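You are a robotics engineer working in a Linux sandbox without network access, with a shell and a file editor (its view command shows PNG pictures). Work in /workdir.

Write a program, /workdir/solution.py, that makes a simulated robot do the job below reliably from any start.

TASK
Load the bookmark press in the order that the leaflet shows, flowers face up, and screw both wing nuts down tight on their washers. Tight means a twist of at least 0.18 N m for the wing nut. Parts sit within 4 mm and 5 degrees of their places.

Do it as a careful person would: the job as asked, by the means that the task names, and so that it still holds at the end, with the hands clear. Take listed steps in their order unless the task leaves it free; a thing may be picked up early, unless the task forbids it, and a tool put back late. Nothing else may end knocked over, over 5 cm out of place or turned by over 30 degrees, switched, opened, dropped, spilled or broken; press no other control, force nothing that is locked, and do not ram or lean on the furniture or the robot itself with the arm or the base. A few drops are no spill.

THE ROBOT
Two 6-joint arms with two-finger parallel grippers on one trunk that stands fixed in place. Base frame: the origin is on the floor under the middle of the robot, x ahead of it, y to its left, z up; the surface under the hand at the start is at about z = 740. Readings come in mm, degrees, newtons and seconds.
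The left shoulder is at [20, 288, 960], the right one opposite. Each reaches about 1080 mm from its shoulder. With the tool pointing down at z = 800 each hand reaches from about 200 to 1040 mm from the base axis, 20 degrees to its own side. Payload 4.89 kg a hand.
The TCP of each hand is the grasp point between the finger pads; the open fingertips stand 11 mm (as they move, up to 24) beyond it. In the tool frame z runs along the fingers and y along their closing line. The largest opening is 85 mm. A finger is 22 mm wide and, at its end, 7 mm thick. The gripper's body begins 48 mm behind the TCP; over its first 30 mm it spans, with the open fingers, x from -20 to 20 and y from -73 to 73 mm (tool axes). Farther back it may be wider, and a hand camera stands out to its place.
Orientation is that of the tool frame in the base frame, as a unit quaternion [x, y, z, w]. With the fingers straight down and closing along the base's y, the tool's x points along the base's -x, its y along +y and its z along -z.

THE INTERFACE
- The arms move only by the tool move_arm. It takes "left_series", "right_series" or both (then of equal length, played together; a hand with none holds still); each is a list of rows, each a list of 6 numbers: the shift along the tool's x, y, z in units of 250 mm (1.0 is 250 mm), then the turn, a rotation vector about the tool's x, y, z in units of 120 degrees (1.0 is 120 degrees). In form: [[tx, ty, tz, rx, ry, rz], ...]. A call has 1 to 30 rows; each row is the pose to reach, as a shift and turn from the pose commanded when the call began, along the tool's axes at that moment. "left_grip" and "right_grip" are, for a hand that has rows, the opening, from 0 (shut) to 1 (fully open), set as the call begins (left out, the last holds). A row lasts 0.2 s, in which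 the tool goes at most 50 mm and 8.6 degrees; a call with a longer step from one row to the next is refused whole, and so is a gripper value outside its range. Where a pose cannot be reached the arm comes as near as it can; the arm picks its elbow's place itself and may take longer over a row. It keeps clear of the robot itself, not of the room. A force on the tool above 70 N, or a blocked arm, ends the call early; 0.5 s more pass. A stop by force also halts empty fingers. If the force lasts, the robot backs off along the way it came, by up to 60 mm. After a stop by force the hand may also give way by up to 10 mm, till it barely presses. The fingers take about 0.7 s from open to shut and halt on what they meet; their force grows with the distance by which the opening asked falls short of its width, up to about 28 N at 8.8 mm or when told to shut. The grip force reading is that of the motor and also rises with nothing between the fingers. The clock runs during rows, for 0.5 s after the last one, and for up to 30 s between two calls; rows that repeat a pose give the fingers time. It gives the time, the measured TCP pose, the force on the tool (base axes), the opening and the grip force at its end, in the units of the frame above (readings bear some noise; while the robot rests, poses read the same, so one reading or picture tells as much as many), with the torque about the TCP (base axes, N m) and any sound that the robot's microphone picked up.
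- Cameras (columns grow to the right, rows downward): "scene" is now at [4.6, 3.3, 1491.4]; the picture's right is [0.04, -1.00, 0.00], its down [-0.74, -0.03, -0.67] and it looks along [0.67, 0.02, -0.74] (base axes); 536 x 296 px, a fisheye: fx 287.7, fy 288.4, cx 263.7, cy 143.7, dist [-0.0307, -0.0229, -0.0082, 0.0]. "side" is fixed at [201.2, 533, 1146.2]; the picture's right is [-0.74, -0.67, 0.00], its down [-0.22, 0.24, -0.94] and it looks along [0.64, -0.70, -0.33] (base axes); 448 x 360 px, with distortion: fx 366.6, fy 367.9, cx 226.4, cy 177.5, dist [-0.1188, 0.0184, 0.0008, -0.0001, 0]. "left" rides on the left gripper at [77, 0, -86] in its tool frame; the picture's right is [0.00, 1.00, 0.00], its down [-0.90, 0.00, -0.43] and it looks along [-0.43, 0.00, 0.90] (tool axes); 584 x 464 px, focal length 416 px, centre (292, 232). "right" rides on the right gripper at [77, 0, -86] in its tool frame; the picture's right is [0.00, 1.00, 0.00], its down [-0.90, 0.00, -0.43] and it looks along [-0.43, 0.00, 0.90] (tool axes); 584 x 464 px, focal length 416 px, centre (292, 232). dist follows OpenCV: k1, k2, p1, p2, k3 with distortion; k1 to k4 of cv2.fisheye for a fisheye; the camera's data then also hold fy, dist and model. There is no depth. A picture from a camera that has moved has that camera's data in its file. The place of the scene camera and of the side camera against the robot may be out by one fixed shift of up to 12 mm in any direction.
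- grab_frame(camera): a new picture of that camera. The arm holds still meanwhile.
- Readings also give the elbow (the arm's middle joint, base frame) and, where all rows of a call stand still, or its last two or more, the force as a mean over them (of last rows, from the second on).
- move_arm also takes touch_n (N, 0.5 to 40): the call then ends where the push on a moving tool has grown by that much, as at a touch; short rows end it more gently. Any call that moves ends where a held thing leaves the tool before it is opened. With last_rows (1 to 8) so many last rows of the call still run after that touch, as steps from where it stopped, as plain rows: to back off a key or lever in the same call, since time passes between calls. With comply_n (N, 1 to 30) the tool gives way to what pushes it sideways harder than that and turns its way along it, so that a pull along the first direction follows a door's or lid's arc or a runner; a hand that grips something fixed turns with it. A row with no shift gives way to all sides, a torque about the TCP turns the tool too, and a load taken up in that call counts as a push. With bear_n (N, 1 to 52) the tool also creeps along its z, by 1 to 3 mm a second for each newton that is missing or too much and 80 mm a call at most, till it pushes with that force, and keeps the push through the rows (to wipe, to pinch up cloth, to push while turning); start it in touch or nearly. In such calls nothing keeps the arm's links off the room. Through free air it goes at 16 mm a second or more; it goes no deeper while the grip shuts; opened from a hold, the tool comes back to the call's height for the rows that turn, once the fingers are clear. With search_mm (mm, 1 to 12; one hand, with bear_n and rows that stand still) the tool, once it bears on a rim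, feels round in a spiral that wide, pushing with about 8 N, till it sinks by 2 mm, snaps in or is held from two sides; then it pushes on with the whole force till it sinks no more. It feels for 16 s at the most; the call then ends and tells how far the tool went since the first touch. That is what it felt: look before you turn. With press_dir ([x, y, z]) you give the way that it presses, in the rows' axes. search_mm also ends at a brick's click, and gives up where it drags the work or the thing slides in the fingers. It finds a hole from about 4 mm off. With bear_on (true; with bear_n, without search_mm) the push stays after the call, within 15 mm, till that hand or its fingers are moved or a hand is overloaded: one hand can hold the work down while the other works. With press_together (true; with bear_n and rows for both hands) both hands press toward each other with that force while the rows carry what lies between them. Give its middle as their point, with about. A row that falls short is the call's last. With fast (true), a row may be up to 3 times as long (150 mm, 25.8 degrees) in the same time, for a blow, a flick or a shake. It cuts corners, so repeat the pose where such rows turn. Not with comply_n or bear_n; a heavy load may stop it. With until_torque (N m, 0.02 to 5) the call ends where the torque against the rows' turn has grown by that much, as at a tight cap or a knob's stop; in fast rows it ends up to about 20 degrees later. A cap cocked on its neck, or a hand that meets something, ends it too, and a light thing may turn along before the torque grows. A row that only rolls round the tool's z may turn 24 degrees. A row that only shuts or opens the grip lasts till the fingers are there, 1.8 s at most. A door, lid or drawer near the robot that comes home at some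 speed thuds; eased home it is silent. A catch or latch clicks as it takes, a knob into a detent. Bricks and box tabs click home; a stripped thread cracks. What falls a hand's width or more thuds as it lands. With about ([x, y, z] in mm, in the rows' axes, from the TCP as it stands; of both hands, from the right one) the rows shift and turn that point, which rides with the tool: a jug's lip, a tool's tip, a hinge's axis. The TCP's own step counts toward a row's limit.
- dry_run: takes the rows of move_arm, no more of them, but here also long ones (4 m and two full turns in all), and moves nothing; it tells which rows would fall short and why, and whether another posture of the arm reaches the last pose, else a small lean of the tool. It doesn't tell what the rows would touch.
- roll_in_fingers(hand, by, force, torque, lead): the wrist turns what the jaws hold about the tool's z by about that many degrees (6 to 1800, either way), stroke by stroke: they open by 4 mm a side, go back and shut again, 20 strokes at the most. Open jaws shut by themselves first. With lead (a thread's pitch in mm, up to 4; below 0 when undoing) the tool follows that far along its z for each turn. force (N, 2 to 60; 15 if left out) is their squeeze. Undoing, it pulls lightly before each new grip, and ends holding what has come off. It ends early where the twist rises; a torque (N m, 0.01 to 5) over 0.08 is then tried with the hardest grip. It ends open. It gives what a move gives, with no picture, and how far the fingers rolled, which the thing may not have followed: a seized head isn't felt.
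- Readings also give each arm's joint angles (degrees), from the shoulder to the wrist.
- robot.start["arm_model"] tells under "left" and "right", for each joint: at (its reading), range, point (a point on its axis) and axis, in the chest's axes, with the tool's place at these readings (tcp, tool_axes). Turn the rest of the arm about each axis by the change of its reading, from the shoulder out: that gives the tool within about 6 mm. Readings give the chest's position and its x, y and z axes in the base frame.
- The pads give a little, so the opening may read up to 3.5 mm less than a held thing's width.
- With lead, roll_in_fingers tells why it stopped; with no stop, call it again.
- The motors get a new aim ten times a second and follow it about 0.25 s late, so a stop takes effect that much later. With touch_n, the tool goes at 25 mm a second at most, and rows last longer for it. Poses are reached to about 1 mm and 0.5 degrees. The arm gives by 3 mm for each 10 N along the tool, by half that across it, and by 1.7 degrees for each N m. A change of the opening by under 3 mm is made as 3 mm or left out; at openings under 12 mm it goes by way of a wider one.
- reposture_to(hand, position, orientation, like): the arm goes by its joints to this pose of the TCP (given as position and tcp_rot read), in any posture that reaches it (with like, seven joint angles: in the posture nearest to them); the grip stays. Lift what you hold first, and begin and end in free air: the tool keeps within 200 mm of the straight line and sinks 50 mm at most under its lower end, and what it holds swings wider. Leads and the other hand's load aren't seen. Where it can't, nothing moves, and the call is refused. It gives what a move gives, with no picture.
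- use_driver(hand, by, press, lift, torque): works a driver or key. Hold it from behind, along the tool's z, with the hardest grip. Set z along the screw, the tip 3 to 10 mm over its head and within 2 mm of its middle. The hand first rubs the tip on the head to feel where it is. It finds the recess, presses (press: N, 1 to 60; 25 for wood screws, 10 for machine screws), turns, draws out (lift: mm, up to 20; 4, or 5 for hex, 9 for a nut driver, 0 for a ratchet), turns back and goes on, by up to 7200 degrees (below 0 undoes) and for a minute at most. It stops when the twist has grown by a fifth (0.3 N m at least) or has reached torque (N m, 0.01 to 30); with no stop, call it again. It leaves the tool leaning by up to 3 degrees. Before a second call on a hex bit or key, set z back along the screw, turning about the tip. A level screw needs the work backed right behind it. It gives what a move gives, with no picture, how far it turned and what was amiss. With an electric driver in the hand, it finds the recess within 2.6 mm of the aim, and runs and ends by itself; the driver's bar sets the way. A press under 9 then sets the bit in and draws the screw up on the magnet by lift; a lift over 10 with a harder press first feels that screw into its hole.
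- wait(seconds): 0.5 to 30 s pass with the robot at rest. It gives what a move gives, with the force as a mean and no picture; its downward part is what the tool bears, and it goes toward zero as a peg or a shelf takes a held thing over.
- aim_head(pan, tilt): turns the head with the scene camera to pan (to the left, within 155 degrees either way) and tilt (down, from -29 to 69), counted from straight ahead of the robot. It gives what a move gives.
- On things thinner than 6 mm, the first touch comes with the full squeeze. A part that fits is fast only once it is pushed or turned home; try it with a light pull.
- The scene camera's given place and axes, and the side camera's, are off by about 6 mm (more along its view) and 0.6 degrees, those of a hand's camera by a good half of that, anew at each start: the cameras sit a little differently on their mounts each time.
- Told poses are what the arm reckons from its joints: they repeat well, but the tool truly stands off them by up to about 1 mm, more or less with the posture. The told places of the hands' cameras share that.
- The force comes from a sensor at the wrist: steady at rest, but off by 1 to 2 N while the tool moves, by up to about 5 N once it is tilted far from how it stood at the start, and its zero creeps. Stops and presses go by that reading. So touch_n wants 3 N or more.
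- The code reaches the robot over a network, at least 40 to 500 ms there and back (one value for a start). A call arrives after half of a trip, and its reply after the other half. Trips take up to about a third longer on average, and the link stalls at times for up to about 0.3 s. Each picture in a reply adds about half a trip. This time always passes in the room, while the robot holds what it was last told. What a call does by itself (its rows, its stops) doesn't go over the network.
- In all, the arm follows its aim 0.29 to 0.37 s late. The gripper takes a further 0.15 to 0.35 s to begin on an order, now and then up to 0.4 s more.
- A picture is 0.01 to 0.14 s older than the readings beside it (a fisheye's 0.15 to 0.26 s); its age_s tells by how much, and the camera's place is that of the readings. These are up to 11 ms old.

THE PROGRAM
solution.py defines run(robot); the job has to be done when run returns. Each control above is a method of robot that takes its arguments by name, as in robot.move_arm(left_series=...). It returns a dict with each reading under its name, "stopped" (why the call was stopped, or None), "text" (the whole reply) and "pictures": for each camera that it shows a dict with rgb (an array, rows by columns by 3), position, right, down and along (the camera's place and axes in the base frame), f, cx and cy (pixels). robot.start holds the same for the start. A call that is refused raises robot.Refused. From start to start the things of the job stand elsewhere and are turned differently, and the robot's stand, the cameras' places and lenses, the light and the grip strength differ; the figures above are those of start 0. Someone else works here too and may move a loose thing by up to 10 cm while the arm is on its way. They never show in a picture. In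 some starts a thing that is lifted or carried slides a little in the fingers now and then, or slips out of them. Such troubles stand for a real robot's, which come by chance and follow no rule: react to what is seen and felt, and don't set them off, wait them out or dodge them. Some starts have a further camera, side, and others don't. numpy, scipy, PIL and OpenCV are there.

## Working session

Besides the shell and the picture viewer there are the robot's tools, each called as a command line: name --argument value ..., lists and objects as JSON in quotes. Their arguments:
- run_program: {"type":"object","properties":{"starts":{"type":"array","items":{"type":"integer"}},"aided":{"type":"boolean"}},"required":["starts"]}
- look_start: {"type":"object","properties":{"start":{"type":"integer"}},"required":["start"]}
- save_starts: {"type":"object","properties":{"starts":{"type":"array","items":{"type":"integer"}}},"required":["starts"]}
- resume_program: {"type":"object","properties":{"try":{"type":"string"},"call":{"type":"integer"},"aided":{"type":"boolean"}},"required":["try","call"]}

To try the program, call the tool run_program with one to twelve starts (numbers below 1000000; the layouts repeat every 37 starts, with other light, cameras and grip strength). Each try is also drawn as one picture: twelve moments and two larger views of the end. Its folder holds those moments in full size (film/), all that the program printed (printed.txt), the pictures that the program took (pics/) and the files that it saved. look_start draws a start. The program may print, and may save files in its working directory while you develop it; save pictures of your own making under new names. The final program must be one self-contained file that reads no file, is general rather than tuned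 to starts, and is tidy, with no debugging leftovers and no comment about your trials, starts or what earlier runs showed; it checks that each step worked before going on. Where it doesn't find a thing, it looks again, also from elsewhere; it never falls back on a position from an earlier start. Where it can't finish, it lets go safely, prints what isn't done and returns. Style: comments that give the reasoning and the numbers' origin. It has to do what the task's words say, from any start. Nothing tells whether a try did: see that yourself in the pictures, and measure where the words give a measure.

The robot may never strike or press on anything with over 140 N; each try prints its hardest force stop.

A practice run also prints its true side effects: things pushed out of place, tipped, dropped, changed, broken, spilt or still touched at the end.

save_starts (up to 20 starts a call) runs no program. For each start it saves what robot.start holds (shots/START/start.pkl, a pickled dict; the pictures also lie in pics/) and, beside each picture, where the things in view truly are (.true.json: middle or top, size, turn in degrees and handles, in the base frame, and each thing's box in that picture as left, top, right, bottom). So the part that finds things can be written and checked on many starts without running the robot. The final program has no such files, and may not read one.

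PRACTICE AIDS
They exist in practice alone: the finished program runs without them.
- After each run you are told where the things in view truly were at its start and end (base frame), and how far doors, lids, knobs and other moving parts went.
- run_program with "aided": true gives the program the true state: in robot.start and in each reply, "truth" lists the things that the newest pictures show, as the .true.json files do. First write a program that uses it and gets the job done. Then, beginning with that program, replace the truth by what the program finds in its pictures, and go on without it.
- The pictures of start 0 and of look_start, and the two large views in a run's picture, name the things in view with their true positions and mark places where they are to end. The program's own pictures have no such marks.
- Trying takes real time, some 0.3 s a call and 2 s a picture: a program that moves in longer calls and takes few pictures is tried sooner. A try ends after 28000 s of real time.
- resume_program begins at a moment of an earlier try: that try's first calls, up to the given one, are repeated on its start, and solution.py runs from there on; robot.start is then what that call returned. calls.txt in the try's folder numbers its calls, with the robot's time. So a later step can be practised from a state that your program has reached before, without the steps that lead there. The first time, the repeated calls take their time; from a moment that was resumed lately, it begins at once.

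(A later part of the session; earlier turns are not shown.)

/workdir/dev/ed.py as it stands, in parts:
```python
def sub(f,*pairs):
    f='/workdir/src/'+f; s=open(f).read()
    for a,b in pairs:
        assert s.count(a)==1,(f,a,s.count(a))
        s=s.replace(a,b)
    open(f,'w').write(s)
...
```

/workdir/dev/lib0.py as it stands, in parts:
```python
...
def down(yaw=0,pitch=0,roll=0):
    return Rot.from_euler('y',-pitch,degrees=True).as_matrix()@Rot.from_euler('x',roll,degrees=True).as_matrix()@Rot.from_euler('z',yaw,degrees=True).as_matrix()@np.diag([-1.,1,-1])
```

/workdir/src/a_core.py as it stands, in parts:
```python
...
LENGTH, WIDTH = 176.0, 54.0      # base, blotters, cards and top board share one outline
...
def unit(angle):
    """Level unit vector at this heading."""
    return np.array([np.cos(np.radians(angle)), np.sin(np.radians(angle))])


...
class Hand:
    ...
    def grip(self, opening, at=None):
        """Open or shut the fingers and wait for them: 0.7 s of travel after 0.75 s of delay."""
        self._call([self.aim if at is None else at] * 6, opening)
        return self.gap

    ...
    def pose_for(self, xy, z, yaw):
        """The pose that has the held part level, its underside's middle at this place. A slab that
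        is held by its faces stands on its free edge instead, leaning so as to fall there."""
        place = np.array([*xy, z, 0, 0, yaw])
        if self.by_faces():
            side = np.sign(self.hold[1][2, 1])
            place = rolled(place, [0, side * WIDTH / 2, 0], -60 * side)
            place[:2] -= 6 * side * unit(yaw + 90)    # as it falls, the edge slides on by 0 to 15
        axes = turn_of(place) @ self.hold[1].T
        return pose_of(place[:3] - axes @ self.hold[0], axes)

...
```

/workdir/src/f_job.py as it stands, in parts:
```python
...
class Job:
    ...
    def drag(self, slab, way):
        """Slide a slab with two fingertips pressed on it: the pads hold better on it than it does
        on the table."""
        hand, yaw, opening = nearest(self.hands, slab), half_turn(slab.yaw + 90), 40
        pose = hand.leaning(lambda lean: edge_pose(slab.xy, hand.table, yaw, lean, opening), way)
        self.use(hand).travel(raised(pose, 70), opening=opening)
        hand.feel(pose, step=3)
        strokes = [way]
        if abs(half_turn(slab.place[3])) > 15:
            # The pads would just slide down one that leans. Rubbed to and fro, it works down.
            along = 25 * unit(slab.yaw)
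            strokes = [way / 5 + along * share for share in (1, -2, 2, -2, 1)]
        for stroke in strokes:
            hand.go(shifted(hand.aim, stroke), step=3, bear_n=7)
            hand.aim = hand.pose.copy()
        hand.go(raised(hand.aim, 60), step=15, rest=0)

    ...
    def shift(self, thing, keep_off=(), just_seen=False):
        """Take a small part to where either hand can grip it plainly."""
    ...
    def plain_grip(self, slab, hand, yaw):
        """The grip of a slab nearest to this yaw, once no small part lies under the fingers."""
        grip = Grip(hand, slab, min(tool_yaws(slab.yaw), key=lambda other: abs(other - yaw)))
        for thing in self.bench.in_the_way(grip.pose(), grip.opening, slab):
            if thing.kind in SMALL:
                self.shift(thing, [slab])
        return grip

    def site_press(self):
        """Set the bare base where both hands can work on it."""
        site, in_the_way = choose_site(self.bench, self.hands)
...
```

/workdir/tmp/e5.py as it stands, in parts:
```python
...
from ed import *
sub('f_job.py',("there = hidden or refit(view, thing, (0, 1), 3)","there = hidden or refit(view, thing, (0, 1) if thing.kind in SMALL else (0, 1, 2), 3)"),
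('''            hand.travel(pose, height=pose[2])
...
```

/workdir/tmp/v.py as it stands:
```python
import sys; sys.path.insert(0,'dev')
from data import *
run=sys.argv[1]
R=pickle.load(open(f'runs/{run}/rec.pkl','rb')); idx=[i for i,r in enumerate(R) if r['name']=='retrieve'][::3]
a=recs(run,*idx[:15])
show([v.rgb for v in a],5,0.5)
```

```bash
cd /workdir && python tmp/v.py 039_start143; grep -v "^   >> view\|grab_frame" runs/039_start143/log.txt | grep -A1 "drag\|>> fallen \[ *[0-9]\|ways\|STEP\|retrieve_slab\|stock\|feel<pick" | grep -v "^--\|park<use" | cut -c1-200 | sed -n 1,125p
```

```text
   >> STEP 0 put on layer 4 (card)
#8 feel<pick<load_layer move_arm {'left_series': '9 rows to [0.0, 0.1, 24.0, -0.0, 0.1, 0.0]', 'touch_n': 3.5}
   t=333.7 p=[735.4  85.9 767.9 -88.9   0.   -0.3] F=[-0.2, -0.1, 0.2] T=[0.01, -0.05, 0.05] gap=66.0 
   >> STEP 16 look over the table
#17 grip<still_holds<let_go move_arm {'left_series': '6 rows to [0.0, 0.0, 0.0, 0.0, 0.0, 0.0]', 'left_grip': 0.0}
   >> fallen [ 742.57 -170.91  758.9   -29.88    2.98 -106.59] card False
   >> ways []
   >> drag [42.11 18.76]
#27 travel<drag<retrieve_slab move_arm {'right_series': '15 rows to [-213.4, 315.8, 187.2, -0.0, 0.0, 16.6]', 'right_grip': 0.47}
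   t=375.8 p=[ 753.1 -174.7  833.   -16.6    0.2    0.1] F=[-0.2, 0.2, 0.3] T=[-0.03, -0.02, -0.01] gap=40.1 
#28 feel<drag<retrieve_slab move_arm {'right_series': '26 rows to [0.1, 0.1, 70.1, 0.0, 0.1, 0.0]', 'touch_n': 3.5}
   t=380.1 p=[ 753.4 -174.8  785.5  -16.6    0.2    0.1] F=[-0.9, 0.0, -0.1] T=[-0.01, -0.14, -0.02] gap=40.1 NOTE ["stopped in row 19 (right hand): the force on the tool changed by as much as was ask
#29 drag<retrieve_slab<retrieve move_arm {'right_series': '9 rows to [-7.0, -19.0, -0.0, 0.0, 0.0, 0.0]', 'bear_n': 7}
   t=382.7 p=[ 755.  -193.5  780.8  -16.7    0.4    0.4] F=[0.9, 2.4, 5.1] T=[0.05, -0.1, -0.06] gap=40.5 
#30 drag<retrieve_slab<retrieve move_arm {'right_series': '21 rows to [-6.9, 56.0, 0.5, 0.0, 0.0, 0.0]', 'bear_n': 7}
   t=387.6 p=[ 778.  -143.6  774.8  -16.4    0.2   -0. ] F=[0.0, -2.8, 6.4] T=[-0.11, 0.04, 0.02] gap=40.8 
#31 drag<retrieve_slab<retrieve move_arm {'right_series': '17 rows to [-6.9, -44.0, 0.0, 0.0, 0.0, 0.0]', 'bear_n': 7}
   t=391.8 p=[ 771.8 -186.2  768.   -16.4    0.3    0.5] F=[-1.3, 2.4, 6.4] T=[0.22, -0.04, 0.0] gap=40.5 
#32 drag<retrieve_slab<retrieve move_arm {'right_series': '21 rows to [-7.1, 56.0, 0.6, 0.0, 0.0, 0.0]', 'bear_n': 7}
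   t=396.8 p=[ 794.2 -137.1  762.7  -16.4    0.1   -0.2] F=[-1.4, -3.2, 6.5] T=[-0.11, 0.12, 0.03] gap=42.2 
#33 drag<retrieve_slab<retrieve move_arm {'right_series': '9 rows to [-6.9, -19.0, 0.1, 0.0, 0.0, 0.0]', 'bear_n': 7}
   t=399.4 p=[ 795.9 -154.6  763.3  -16.6    0.4    0.4] F=[-0.4, 2.9, 6.8] T=[0.13, -0.03, -0.03] gap=42.2 
#34 drag<retrieve_slab<retrieve move_arm {'right_series': '5 rows to [-0.3, 0.5, -60.0, 0.0, 0.0, 0.0]'}
   t=401.1 p=[ 795.4 -155.3  819.9  -16.6    0.2    0.1] F=[-0.5, 0.0, -0.5] T=[0.0, -0.06, -0.02] gap=40.1 
   >> STEP 34 look over the table
#35 grip<let_go<survey move_arm {'right_series': '6 rows to [0.0, 0.0, 0.0, 0.0, 0.0, 0.0]', 'right_grip': 0.64}
   >> fallen [ 737.36 -179.52  757.59  -28.14    2.91 -103.45] card False
   >> ways []
   >> drag [53.07 28.44]
#45 travel<drag<retrieve_slab move_arm {'right_series': '15 rows to [-208.0, 307.7, 187.4, -0.0, -0.0, 13.4]', 'right_grip': 0.47}
   t=430.8 p=[ 748.  -182.1  831.1  -13.2   -0.    -0.1] F=[0.4, 0.1, 0.2] T=[-0.03, 0.07, -0.02] gap=40.1 
#46 feel<drag<retrieve_slab move_arm {'right_series': '26 rows to [-0.0, 0.0, 69.6, -0.0, 0.0, 0.1]', 'touch_n': 3.5}
   t=435.1 p=[ 748.5 -182.3  785.6  -13.2   -0.    -0.1] F=[0.3, -0.1, 1.3] T=[0.02, -0.01, -0.03] gap=40.1 NOTE ["stopped in row 19 (right hand): the force on the tool changed by as much as was asked
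#47 drag<retrieve_slab<retrieve move_arm {'right_series': '9 rows to [-8.9, -17.0, 0.0, 0.0, 0.0, 0.0]', 'bear_n': 7}
   t=437.7 p=[ 753.1 -201.2  778.6  -13.2    0.     0. ] F=[0.7, 0.2, 3.6] T=[0.09, -0.06, -0.04] gap=40.1 
#48 drag<retrieve_slab<retrieve move_arm {'right_series': '22 rows to [-9.2, 58.0, 0.0, 0.0, 0.0, 0.0]', 'bear_n': 7}
   t=442.9 p=[ 775.3 -147.4  770.5  -13.6   -0.    -0.3] F=[0.3, -2.6, 7.0] T=[-0.08, -0.03, 0.01] gap=40.8 
#49 drag<retrieve_slab<retrieve move_arm {'right_series': '17 rows to [-9.1, -42.0, 0.3, 0.0, 0.0, 0.0]', 'bear_n': 7}
   t=447.1 p=[ 773.9 -188.4  762.3  -13.4    0.     0. ] F=[-0.2, 2.8, 7.7] T=[0.04, 0.06, 0.01] gap=40.5 
#50 drag<retrieve_slab<retrieve move_arm {'right_series': '22 rows to [-9.0, 58.0, 0.0, 0.0, 0.0, 0.0]', 'bear_n': 7}
   t=452.2 p=[ 796.  -136.7  762.1  -13.6   -0.1   -0.6] F=[-3.3, -4.1, 8.0] T=[-0.11, 0.02, -0.06] gap=40.8 
#51 drag<retrieve_slab<retrieve move_arm {'right_series': '9 rows to [-9.0, -17.0, 0.2, 0.0, 0.0, 0.0]', 'bear_n': 7}
   t=454.8 p=[ 800.6 -152.4  762.4  -13.6   -0.1    0. ] F=[-2.5, 3.4, 7.5] T=[0.09, 0.02, 0.01] gap=40.5 
#52 drag<retrieve_slab<retrieve move_arm {'right_series': '5 rows to [0.1, -0.0, -60.0, 0.0, 0.0, 0.0]'}
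   t=456.6 p=[ 801.3 -154.1  820.4  -13.6   -0.    -0.3] F=[-0.7, 0.2, 0.1] T=[-0.03, -0.07, -0.02] gap=40.1 
   >> STEP 52 look over the table
#53 grip<let_go<survey move_arm {'right_series': '6 rows to [0.0, 0.0, 0.0, 0.0, 0.0, 0.0]', 'right_grip': 0.64}
   >> fallen [ 759.69 -184.8   766.97   90.02    0.03 -105.5 ] card False
   >> ways [(0.8, array([ 763.14, -165.01,  797.94,   74.5 ,    0.03,    0.02]), 3.9), (0.8, array([ 763.14, -165.01,  797.94, -105.5 ,    0.03,    0.02]), 3.9), (1.3, array([ 768.48, -145.74,  797.95
#62 travel<retrieve_slab<retrieve move_arm {'left_series': '22 rows to [-90.8, -40.8, 88.2, 0.0, -0.1, 155.5]', 'left_grip': 0.2}
   t=485.8 p=[ 767.8 -145.2  871.3 -105.5   -0.2    0. ] F=[-0.4, 0.0, -0.1] T=[-0.03, -0.08, 0.03] gap=16.7 
#63 feel<retrieve_slab<retrieve move_arm {'left_series': '21 rows to [-0.5, 1.1, 73.1, -0.0, 0.0, -0.0]', 'touch_n': 3.5}
   t=490.8 p=[ 768.5 -145.4  797.7 -105.5   -0.2    0. ] F=[-0.4, -0.2, -0.1] T=[0.01, -0.06, 0.04] gap=16.7 
#64 grip<retrieve_slab<retrieve move_arm {'left_series': '6 rows to [-0.1, 0.0, -0.1, -0.0, 0.0, -0.0]', 'left_grip': 0.0}
   t=493.2 p=[ 768.5 -145.4  797.8 -105.5   -0.2    0. ] F=[-0.4, 0.0, 0.2] T=[-0.01, -0.08, 0.04] gap=4.1 
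   >> stock [ 699.97 -143.87  740.4     0.      0.   -107.89] pink [('blue', 837, -415), ('green', 650, 86), ('card', 922, -422), ('card', 905, 86), ('card', 726, 86), ('board', 942, -131), ('washer',
   >> STEP 92 put on layer 4 (card)
#100 feel<pick<load_layer move_arm {'left_series': '8 rows to [-0.0, 0.0, 24.0, 0.0, -0.0, -0.0]', 'touch_n': 3.5}
   t=560.7 p=[726.9  86.3 768.2 -89.    0.1   0.1] F=[-0.2, 0.4, -0.2] T=[-0.07, -0.05, 0.04] gap=66.0 
   >> STEP 108 look over the table
#109 grip<still_holds<let_go move_arm {'left_series': '6 rows to [0.0, 0.0, 0.0, 0.0, 0.0, 0.0]', 'left_grip': 0.0}
   >> fallen [ 741.3  -156.39  756.09  -35.37   -0.12 -107.97] card False
   >> ways []
   >> drag [47.43  0.38]
#119 travel<drag<retrieve_slab move_arm {'right_series': '15 rows to [-211.8, 329.9, 187.6, 0.0, 0.0, 18.0]', 'right_grip': 0.47}
   t=602.2 p=[ 751.9 -159.7  832.1  -17.8   -0.1   -0.1] F=[-0.1, -0.7, 0.2] T=[0.08, 0.0, -0.02] gap=40.1 
#120 feel<drag<retrieve_slab move_arm {'right_series': '26 rows to [-0.0, 0.0, 69.9, -0.0, -0.0, 0.0]', 'touch_n': 3.5}
   t=606.7 p=[ 752.6 -159.9  782.9  -17.8   -0.1    0. ] F=[0.3, 0.0, 0.5] T=[0.02, -0.04, -0.04] gap=40.1 NOTE ["stopped in row 20 (right hand): the force on the tool changed by as much as was asked;
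#121 drag<retrieve_slab<retrieve move_arm {'right_series': '10 rows to [-8.9, -22.0, -0.0, 0.0, 0.0, 0.0]', 'bear_n': 7}
   t=609.5 p=[ 753.6 -183.6  776.6  -17.8   -0.1    0. ] F=[0.5, 0.7, 5.3] T=[0.1, -0.02, -0.04] gap=40.1 
#122 drag<retrieve_slab<retrieve move_arm {'right_series': '20 rows to [-9.1, 53.0, -0.0, 0.0, 0.0, 0.0]', 'bear_n': 7}
   t=614.2 p=[ 778.2 -137.   769.9  -17.8   -0.1   -0.2] F=[0.1, -2.7, 6.9] T=[-0.04, 0.0, 0.01] gap=40.5 
#123 drag<retrieve_slab<retrieve move_arm {'right_series': '18 rows to [-8.9, -47.0, 0.2, 0.0, 0.0, 0.0]', 'bear_n': 7}
   t=618.6 p=[ 772.4 -182.6  762.3  -17.8    0.1    0.3] F=[0.5, 2.9, 5.7] T=[0.12, -0.13, -0.04] gap=40.5 
#124 drag<retrieve_slab<retrieve move_arm {'right_series': '20 rows to [-9.1, 53.0, 0.3, 0.0, 0.0, 0.0]', 'bear_n': 7}
   t=623.4 p=[ 796.9 -136.7  762.1  -17.9   -0.1   -0.2] F=[-2.8, -3.4, 5.6] T=[0.03, -0.03, -0.08] gap=40.5 
#125 drag<retrieve_slab<retrieve move_arm {'right_series': '10 rows to [-9.0, -22.0, 0.1, 0.0, 0.0, 0.0]', 'bear_n': 7}
   t=626.1 p=[ 799.  -158.2  762.5  -17.8   -0.1    0.2] F=[-2.1, 3.1, 6.5] T=[0.12, -0.02, -0.01] gap=40.5 
#126 drag<retrieve_slab<retrieve move_arm {'right_series': '5 rows to [0.2, 0.2, -60.0, 0.0, 0.0, 0.0]'}
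   t=627.9 p=[ 798.9 -159.5  819.4  -17.8   -0.1   -0.1] F=[0.1, 0.0, 0.1] T=[0.01, 0.04, -0.04] gap=40.1 
   >> STEP 126 look over the table
#127 grip<let_go<survey move_arm {'right_series': '6 rows to [0.0, 0.0, 0.0, 0.0, 0.0, 0.0]', 'right_grip': 0.64}
   >> fallen [ 762.67 -165.36  767.23   89.65   -0.1  -107.87] card False
   >> ways [(0.2, array([ 761.01, -164.77,  798.19,   72.13,   -0.36,    0.01]), 3.9), (0.2, array([ 761.01, -164.77,  798.19, -107.87,   -0.36,    0.01]), 3.9), (0.7, array([ 767.14, -145.74,  798.16
#136 travel<retrieve_slab<retrieve move_arm {'left_series': '28 rows to [-27.9, -40.4, 90.7, -4.1, 6.7, 202.6]', 'left_grip': 0.2}
   t=658.4 p=[ 754.9 -158.8  871.3 -107.8   -0.2   -0.1] F=[0.0, 0.3, 0.1] T=[-0.08, -0.02, 0.02] gap=16.7 
#137 feel<retrieve_slab<retrieve move_arm {'left_series': '21 rows to [-3.5, 8.4, 72.8, 0.1, 0.0, 0.0]', 'touch_n': 3.5}
   t=663.4 p=[ 761.4 -164.4  797.9 -107.7   -0.2   -0.1] F=[-0.1, 0.6, -0.3] T=[-0.12, -0.02, 0.04] gap=16.7 
#138 grip<retrieve_slab<retrieve move_arm {'left_series': '6 rows to [-0.1, -0.1, -0.1, 0.1, 0.0, 0.1]', 'left_grip': 0.0}
   t=665.4 p=[ 761.4 -164.4  798.  -107.7   -0.2   -0.1] F=[-0.1, 0.5, -0.4] T=[-0.11, -0.02, 0.03] gap=4.1 
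   >> stock [ 698.66 -143.17  740.4     0.      0.   -107.88] pink [('blue', 837, -415), ('green', 649, 86), ('card', 922, -422), ('card', 905, 86), ('card', 716, 86), ('board', 941, -131), ('washer',
   >> STEP 172 put on layer 4 (card)
#180 feel<pick<load_layer move_arm {'left_series': '8 rows to [0.1, 0.0, 23.9, 0.0, 0.1, -0.0]', 'touch_n': 3.5}
   t=739.3 p=[716.7  86.1 770.4 -88.5   0.2  -0.3] F=[-0.2, 0.2, 0.9] T=[-0.05, 0.01, 0.01] gap=66.3 NOTE ["stopped in row 8 (left hand): the force on the tool changed by as much as was asked; the com
   >> STEP 180 look over the table
#181 grip<let_go<survey move_arm {'left_series': '6 rows to [0.0, 0.0, 0.0, 0.0, 0.0, 0.0]', 'left_grip': 0.94}
   >> stock [ 698.72 -143.46  740.4     0.      0.   -107.88] pink [('blue', 837, -415), ('green', 649, 86), ('card', 922, -422), ('card', 905, 86), ('card', 716, 86), ('board', 941, -131), ('washer',
   >> STEP 199 put on layer 4 (card)
#207 feel<pick<load_layer move_arm {'left_series': '8 rows to [0.1, 0.2, 23.9, -0.0, 0.0, -0.0]', 'touch_n': 3.5}
   t=791.0 p=[717.8  86.6 769.8 -88.7  -0.2  -0.1] F=[-0.1, 0.1, 1.0] T=[-0.04, -0.02, 0.02] gap=66.3 NOTE ["stopped in row 8 (left hand): the force on the tool changed by as much as was asked; the co
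   >> STEP 207 look over the table
#208 grip<let_go<survey move_arm {'left_series': '6 rows to [0.0, 0.0, 0.0, 0.0, 0.0, 0.0]', 'left_grip': 0.94}
   >> stock [ 698.8  -143.33  740.4     0.      0.   -107.89] pink [('blue', 837, -415), ('green', 649, 86), ('card', 922, -422), ('card', 905, 86), ('card', 716, 86), ('board', 942, -131), ('washer',
   >> STEP 226 put on layer 4 (card)
#234 feel<pick<load_layer move_arm {'left_series': '9 rows to [0.1, 0.0, 24.0, 0.0, -0.0, -0.0]', 'touch_n': 3.5}
   t=842.5 p=[716.6  86.  770.2 -88.5   0.1   0.2] F=[-0.2, 0.2, 1.0] T=[-0.03, 0.03, 0.01] gap=66.3 NOTE ["stopped in row 9 (left hand): the force on the tool changed by as much as was asked; the com
   >> STEP 234 look over the table
#235 grip<let_go<survey move_arm {'left_series': '6 rows to [0.0, 0.0, 0.0, 0.0, 0.0, 0.0]', 'left_grip': 0.94}
   >> stock [ 698.71 -143.29  740.4     0.      0.   -107.88] pink [('blue', 837, -415), ('green', 650, 86), ('card', 922, -422), ('card', 905, 86), ('card', 716, 86), ('board', 942, -131), ('washer',
   >> STEP 253 put on layer 4 (card)
#261 feel<pick<load_layer move_arm {'left_series': '9 rows to [0.0, -0.0, 24.0, -0.1, -0.0, -0.0]', 'touch_n': 3.5}
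   t=893.9 p=[717.6  86.1 770.  -88.5  -0.2   0.1] F=[-0.4, 0.0, 0.5] T=[-0.01, -0.07, 0.02] gap=66.3 NOTE ["stopped in row 9 (left hand): the force on the tool changed by as much as was asked; the co
   >> STEP 261 look over the table
#262 grip<let_go<survey move_arm {'left_series': '6 rows to [0.0, 0.0, 0.0, 0.0, 0.0, 0.0]', 'left_grip': 0.94}
   >> stock [ 699.   -143.14  740.4     0.      0.   -107.91] pink [('blue', 837, -415), ('green', 650, 86), ('card', 922, -422), ('card', 905, 86), ('card', 716, 86), ('board', 941, -131), ('washer',
   >> STEP 280 put on layer 4 (card)
#288 feel<pick<load_layer move_arm {'left_series': '9 rows to [0.1, -0.1, 24.0, -0.0, 0.0, -0.0]', 'touch_n': 3.5}
   t=944.7 p=[717.7  86.2 769.6 -88.5  -0.1  -0.1] F=[0.2, 0.0, 0.5] T=[-0.04, 0.04, 0.02] gap=66.3 NOTE ["stopped in row 9 (left hand): the force on the tool changed by as much as was asked; the comm
   >> STEP 288 look over the table
#289 grip<let_go<survey move_arm {'left_series': '6 rows to [0.0, 0.0, 0.0, 0.0, 0.0, 0.0]', 'left_grip': 0.94}
   >> stock [ 698.77 -143.35  740.4     0.      0.   -107.89] pink [('blue', 837, -415), ('green', 649, 86), ('card', 922, -422), ('card', 905, 86), ('card', 716, 86), ('board', 942, -131), ('washer',
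   >> STEP 307 put on layer 4 (card)
#315 feel<pick<load_layer move_arm {'left_series': '9 rows to [0.1, 0.1, 24.1, 0.0, 0.0, -0.0]', 'touch_n': 3.5}
   t=996.1 p=[717.   85.8 770.1 -88.5  -0.1  -0.1] F=[-0.2, 0.4, 0.7] T=[-0.07, -0.01, 0.03] gap=66.3 NOTE ["stopped in row 9 (left hand): the force on the tool changed by as much as was asked; the co
   >> STEP 315 look over the table
```

View /workdir/tmp/m.png

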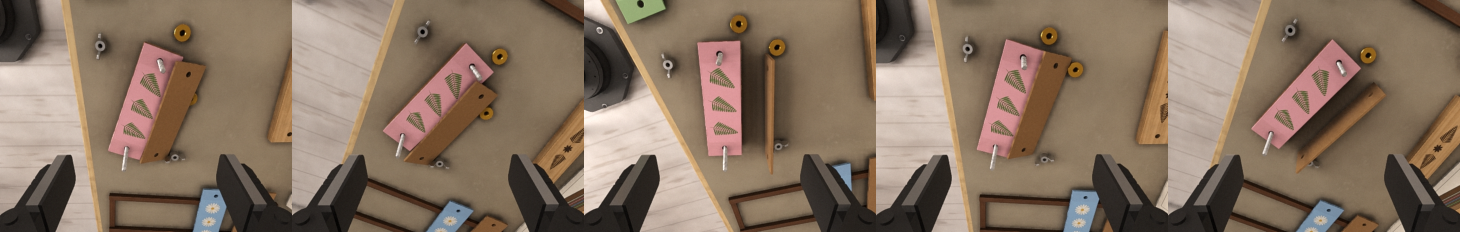

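```bash
cd /workdir && for r in 039_start143 035_start144 034_start147; do echo $r; grep -A1 "<put_down\|>> pick\|stock" runs/$r/log.txt | grep -v "^--\|carry" | cut -c1-215 | head -22; done
```

```text
039_start143
   >> pick left card [735.67  85.86 749.4    0.     0.   -88.96] miss [-0.27 -0.06  0.1   0.09  0.16  0.33] gap 54.1
   t=494.6 p=[ 768.5 -145.8  825.1 -105.5   -0.2    0. ] F=[-0.4, 0.0, -0.5] T=[0.01, -0.07, 0.0] gap=4.1 
   t=496.2 p=[ 760.   -91.1  824.7 -102.2    6.2   -0. ] F=[0.1, -0.1, -0.2] T=[0.02, -0.02, 0.03] gap=4.1 
   t=497.4 p=[ 760.   -91.4  834.  -102.4    6.2   -0. ] F=[-0.5, -0.3, -0.8] T=[0.03, -0.1, 0.02] gap=4.1 
   t=498.8 p=[753.  -44.6 834.1 -99.2  11.3   0.4] F=[-0.2, -0.3, -0.1] T=[0.03, -0.05, 0.02] gap=4.1 
   t=499.9 p=[753.7 -45.  836.5 -99.3  11.3   0.4] F=[-0.7, 0.1, -0.3] T=[-0.02, -0.12, 0.0] gap=4.1 
   t=501.3 p=[746.5   1.2 837.3 -96.7  16.    0.4] F=[-0.3, -0.6, -0.1] T=[0.08, -0.08, 0.05] gap=4.1 
   t=502.5 p=[746.6   1.3 846.3 -96.7  16.    0.4] F=[-0.7, 0.0, -0.5] T=[-0.01, -0.15, 0.02] gap=4.1 
   t=504.7 p=[727.7 126.4 846.8 -88.9  29.8   0.6] F=[-0.2, -0.6, 0.0] T=[0.08, -0.05, 0.09] gap=4.1 
#73 feel<put_down<put_back move_arm {'left_series': '18 rows to [-0.1, -22.8, 40.0, 0.0, -0.0, -0.0]', 'touch_n': 3.5}
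   t=509.1 p=[728.4 125.7 800.6 -88.9  29.8   0.6] F=[-0.6, 0.0, 0.6] T=[-0.01, -0.04, 0.04] gap=4.1 
#74 grip<release<put_down move_arm {'left_series': '6 rows to [0.0, 0.0, 0.0, 0.0, 0.0, 0.0]', 'left_grip': 0.19}
   t=511.4 p=[728.4 125.7 800.5 -88.9  29.8   0.6] F=[-0.3, 0.1, 0.4] T=[-0.03, -0.02, 0.04] gap=16.0 
#75 release<put_down<put_back move_arm {'left_series': '4 rows to [0.0, -0.0, -27.7, 0.0, 0.0, 0.0]'}
   t=513.0 p=[714.4 125.8 825.  -88.9  29.8   0.6] F=[-0.2, -0.2, -0.2] T=[0.02, -0.05, 0.04] gap=16.0 
   >> stock [ 699.97 -143.87  740.4     0.      0.   -107.89] pink [('blue', 837, -415), ('green', 650, 86), ('card', 922, -422), ('card', 905, 86), ('card', 726, 86), ('board', 942, -131), ('washer', 797, -96), ('w
   >> STEP 92 put on layer 4 (card)
   >> pick left card [726.93  86.22 749.4    0.     0.   -89.02] miss [-0.03  0.08  0.4  -0.01  0.08  0.08] gap 54.1
   t=666.6 p=[ 760.7 -164.4  813.  -107.7   -0.5    0.2] F=[0.0, 0.1, -0.6] T=[-0.04, 0.01, 0.03] gap=4.1 
   t=668.2 p=[ 752.9 -110.   813.8 -103.6    6.1    0. ] F=[-0.1, 0.0, -0.3] T=[-0.03, -0.04, 0.0] gap=4.1 
   t=669.4 p=[ 752.5 -109.9  820.7 -103.7    6.    -0.1] F=[-0.4, 0.5, -0.7] T=[-0.1, -0.06, -0.01] gap=4.1 
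   t=670.6 p=[ 751.6 -102.1  821.2 -103.1    7.3   -0. ] F=[-0.5, -0.2, -0.1] T=[0.01, -0.09, 0.01] gap=4.1 
035_start144
   t=493.2 p=[ 790.9 -100.2  888.4  -89.7    0.4    0.1] F=[-0.6, -0.6, -0.9] T=[0.09, -0.08, 0.03] gap=4.0 
   t=496.2 p=[ 834.2 -180.3  889.   -23.1   11.     1.7] F=[-1.0, -0.3, -0.4] T=[0.03, -0.15, 0.04] gap=4.0 
   t=497.4 p=[ 834.1 -180.1  898.1  -23.1   11.     1.7] F=[-1.4, -0.1, -0.9] T=[0.01, -0.24, 0.03] gap=4.0 
   t=498.8 p=[ 839.7 -190.4  898.5  -15.1   11.9    1.8] F=[-0.7, -0.6, -0.5] T=[0.08, -0.12, 0.05] gap=4.0 
   t=500.0 p=[ 839.6 -189.4  901.7  -15.1   11.9    1.8] F=[-0.8, -0.6, -1.2] T=[0.08, -0.16, 0.04] gap=4.0 
   t=504.4 p=[ 913.5 -328.1  902.    98.9   29.7    4.8] F=[-0.7, -0.7, -0.3] T=[0.07, -0.12, 0.08] gap=4.0 
#19 feel<put_down<put_back move_arm {'right_series': '30 rows to [0.1, 44.4, 76.8, -0.0, 0.0, 0.0]', 'touch_n': 3.5}
   t=511.2 p=[ 913.7 -328.   812.9   98.9   29.7    4.8] F=[-1.1, -0.4, -0.2] T=[0.05, -0.17, 0.06] gap=4.0 
#20 feel<put_down<put_back move_arm {'right_series': '6 rows to [-0.0, 5.9, 10.2, -0.0, 0.0, 0.0]', 'touch_n': 3.5}
   t=512.8 p=[ 914.1 -327.8  805.8   98.8   29.8    4.7] F=[-0.8, -0.6, 0.5] T=[0.09, -0.23, 0.07] gap=4.0 NOTE ["stopped in row 5 (right hand): the force on the tool changed by as much as was asked; the commanded p
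#21 grip<release<put_down move_arm {'right_series': '6 rows to [0.0, 0.0, 0.0, 0.0, 0.0, 0.0]', 'right_grip': 0.19}
   t=515.2 p=[ 914.  -327.8  805.9   98.8   29.8    4.7] F=[-1.0, -0.7, -0.3] T=[0.09, -0.16, 0.08] gap=15.9 
#22 release<put_down<put_back move_arm {'right_series': '4 rows to [-0.0, 0.0, -27.8, 0.0, 0.0, 0.0]'}
   t=516.8 p=[ 900.3 -330.1  829.6   98.8   29.8    4.7] F=[-0.9, -0.5, -1.1] T=[0.07, -0.22, 0.07] gap=15.9 
   >> stock [797.05 -98.89 740.1    0.     0.   -89.81] blue [('green', 672, 104), ('card', 915, -328), ('card', 928, 104), ('board', 932, -130), ('washer', 917, -12), ('washer', 679, -22), ('nut', 680, -181), ('nut
   >> STEP 40 put on layer 6 (card)
   >> pick right card [ 914.95 -328.72  749.2     0.      0.    -80.76] miss [-0.35  0.02 -0.5   0.09 -0.01  0.16] gap 54.0
034_start147
   t=474.6 p=[694.7 -71.3 809.3 -68.9  32.9  12.8] F=[-1.1, -0.2, -1.1] T=[0.07, -0.21, -0.03] gap=4.0 
   t=475.7 p=[697.6 -79.  809.2 -68.9  32.9  12.8] F=[-1.6, 0.4, -1.1] T=[0.0, -0.27, -0.1] gap=4.0 
   t=476.9 p=[697.6 -78.9 820.6 -69.   33.2  12.2] F=[-1.1, -0.3, -1.0] T=[0.08, -0.22, -0.03] gap=4.0 
   t=478.0 p=[700.8 -86.  820.3 -69.1  32.9  12.4] F=[-1.5, 0.3, -0.7] T=[-0.01, -0.22, -0.08] gap=4.0 
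   t=479.1 p=[700.1 -85.7 839.2 -69.1  32.9  12.4] F=[-1.2, -0.5, -1.0] T=[0.1, -0.22, -0.01] gap=4.0 
   t=481.5 p=[ 752.  -227.4  838.6  -72.6   31.2    9.8] F=[-1.1, 0.0, -1.0] T=[0.04, -0.21, -0.04] gap=4.0 
   t=482.6 p=[ 751.8 -227.4  842.7  -72.6   31.2    9.8] F=[-1.0, -0.4, -1.2] T=[0.09, -0.2, -0.01] gap=4.0 
   t=485.1 p=[ 819.7 -414.3  842.8  -77.1   29.5    6.9] F=[-1.3, 0.5, -0.7] T=[-0.02, -0.21, -0.07] gap=4.0 
#21 feel<put_down<put_back move_arm {'right_series': '17 rows to [0.1, -21.1, 36.8, 0.1, 0.0, -0.0]', 'touch_n': 3.5}
   t=489.3 p=[ 820.2 -413.4  800.4  -77.1   29.5    6.9] F=[-1.1, -0.4, -0.5] T=[0.08, -0.18, 0.01] gap=4.0 
#22 grip<release<put_down move_arm {'right_series': '6 rows to [0.0, 0.0, 0.0, 0.0, 0.0, 0.0]', 'right_grip': 0.19}
   t=491.7 p=[ 820.2 -413.4  800.4  -77.1   29.5    6.9] F=[-0.9, -0.3, -0.2] T=[0.05, -0.16, 0.0] gap=16.0 
#23 release<put_down<put_back move_arm {'right_series': '4 rows to [0.0, -0.0, -27.7, 0.0, 0.0, 0.0]'}
   t=493.2 p=[ 806.6 -416.5  824.3  -77.1   29.5    6.9] F=[-0.8, 0.0, -1.2] T=[0.03, -0.2, -0.03] gap=16.0 
   >> stock [ 718.53 -181.77  739.8     0.      0.    111.52] card [('blue', 847, -464), ('green', 658, 22), ('card', 917, -454), ('card', 913, 21), ('board', 914, -223), ('washer', 646, -172), ('washer', 667, -327)
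   >> STEP 41 put on layer 5 (blue)
   >> pick right blue [ 847.52 -464.59  749.1     0.      0.    -90.04] miss [-0.32 -0.41  0.4  -0.36  0.08 -0.08] gap 54.0
```

```bash
cd /workdir && python - <<'E'
import sys; sys.path.insert(0,'dev')
from ed import *
sub('a_core.py',('''            place[:2] -= 6 * side * unit(yaw + 90)    # as it falls, the edge slides on by 0 to 15
''','''            place[:2] -= 3 * side * unit(yaw + 90)    # as it falls, the edge slides on a little
'''))
sub('f_job.py',('''                self.shift(thing, [slab])
        return grip
''','''                self.shift(thing, [slab])
            else:
                grip.opening = round(WIDTH + 5)    # the least that the look at it allows for
        return grip
'''),('''            # The pads would just slide down one that leans. Rubbed to and fro, it works down.
''','''            # Drawn straight off, the pads would just slide down one that leans. Rubbed to and fro,
            # it either works down flat or gets up on its edge, where it can be pinched.
'''))
E
python dev/final.py; awk 'length>100{print FILENAME":"FNR": "$0}' src/*.py | grep -v "debug("
```

```text
2089 lines; long: [566, 1004, 1352]
used once: ['run'] []
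unused in touch_table ['self']
unused in calibrate ['self']
unused in check_hold ['self']
unused in release ['self']
unused in lower ['self']
unused in turn_nut ['self']
undefined: set()
src/b_vision.py:222:             edges.append(ring_edge((sign * STUD_SPAN, 0, thickness * (eye[2] > 0)), HOLE_RADIUS, 20))
src/c_fallen.py:67:     if slab.kind not in ("card", "base") and (adorned or looks_like in ALIKE.get(slab.kind, [slab.kind])):
src/e_plan.py:116:                 # A near miss is worth a try, but not a way that runs into a tall thing or the table.
```

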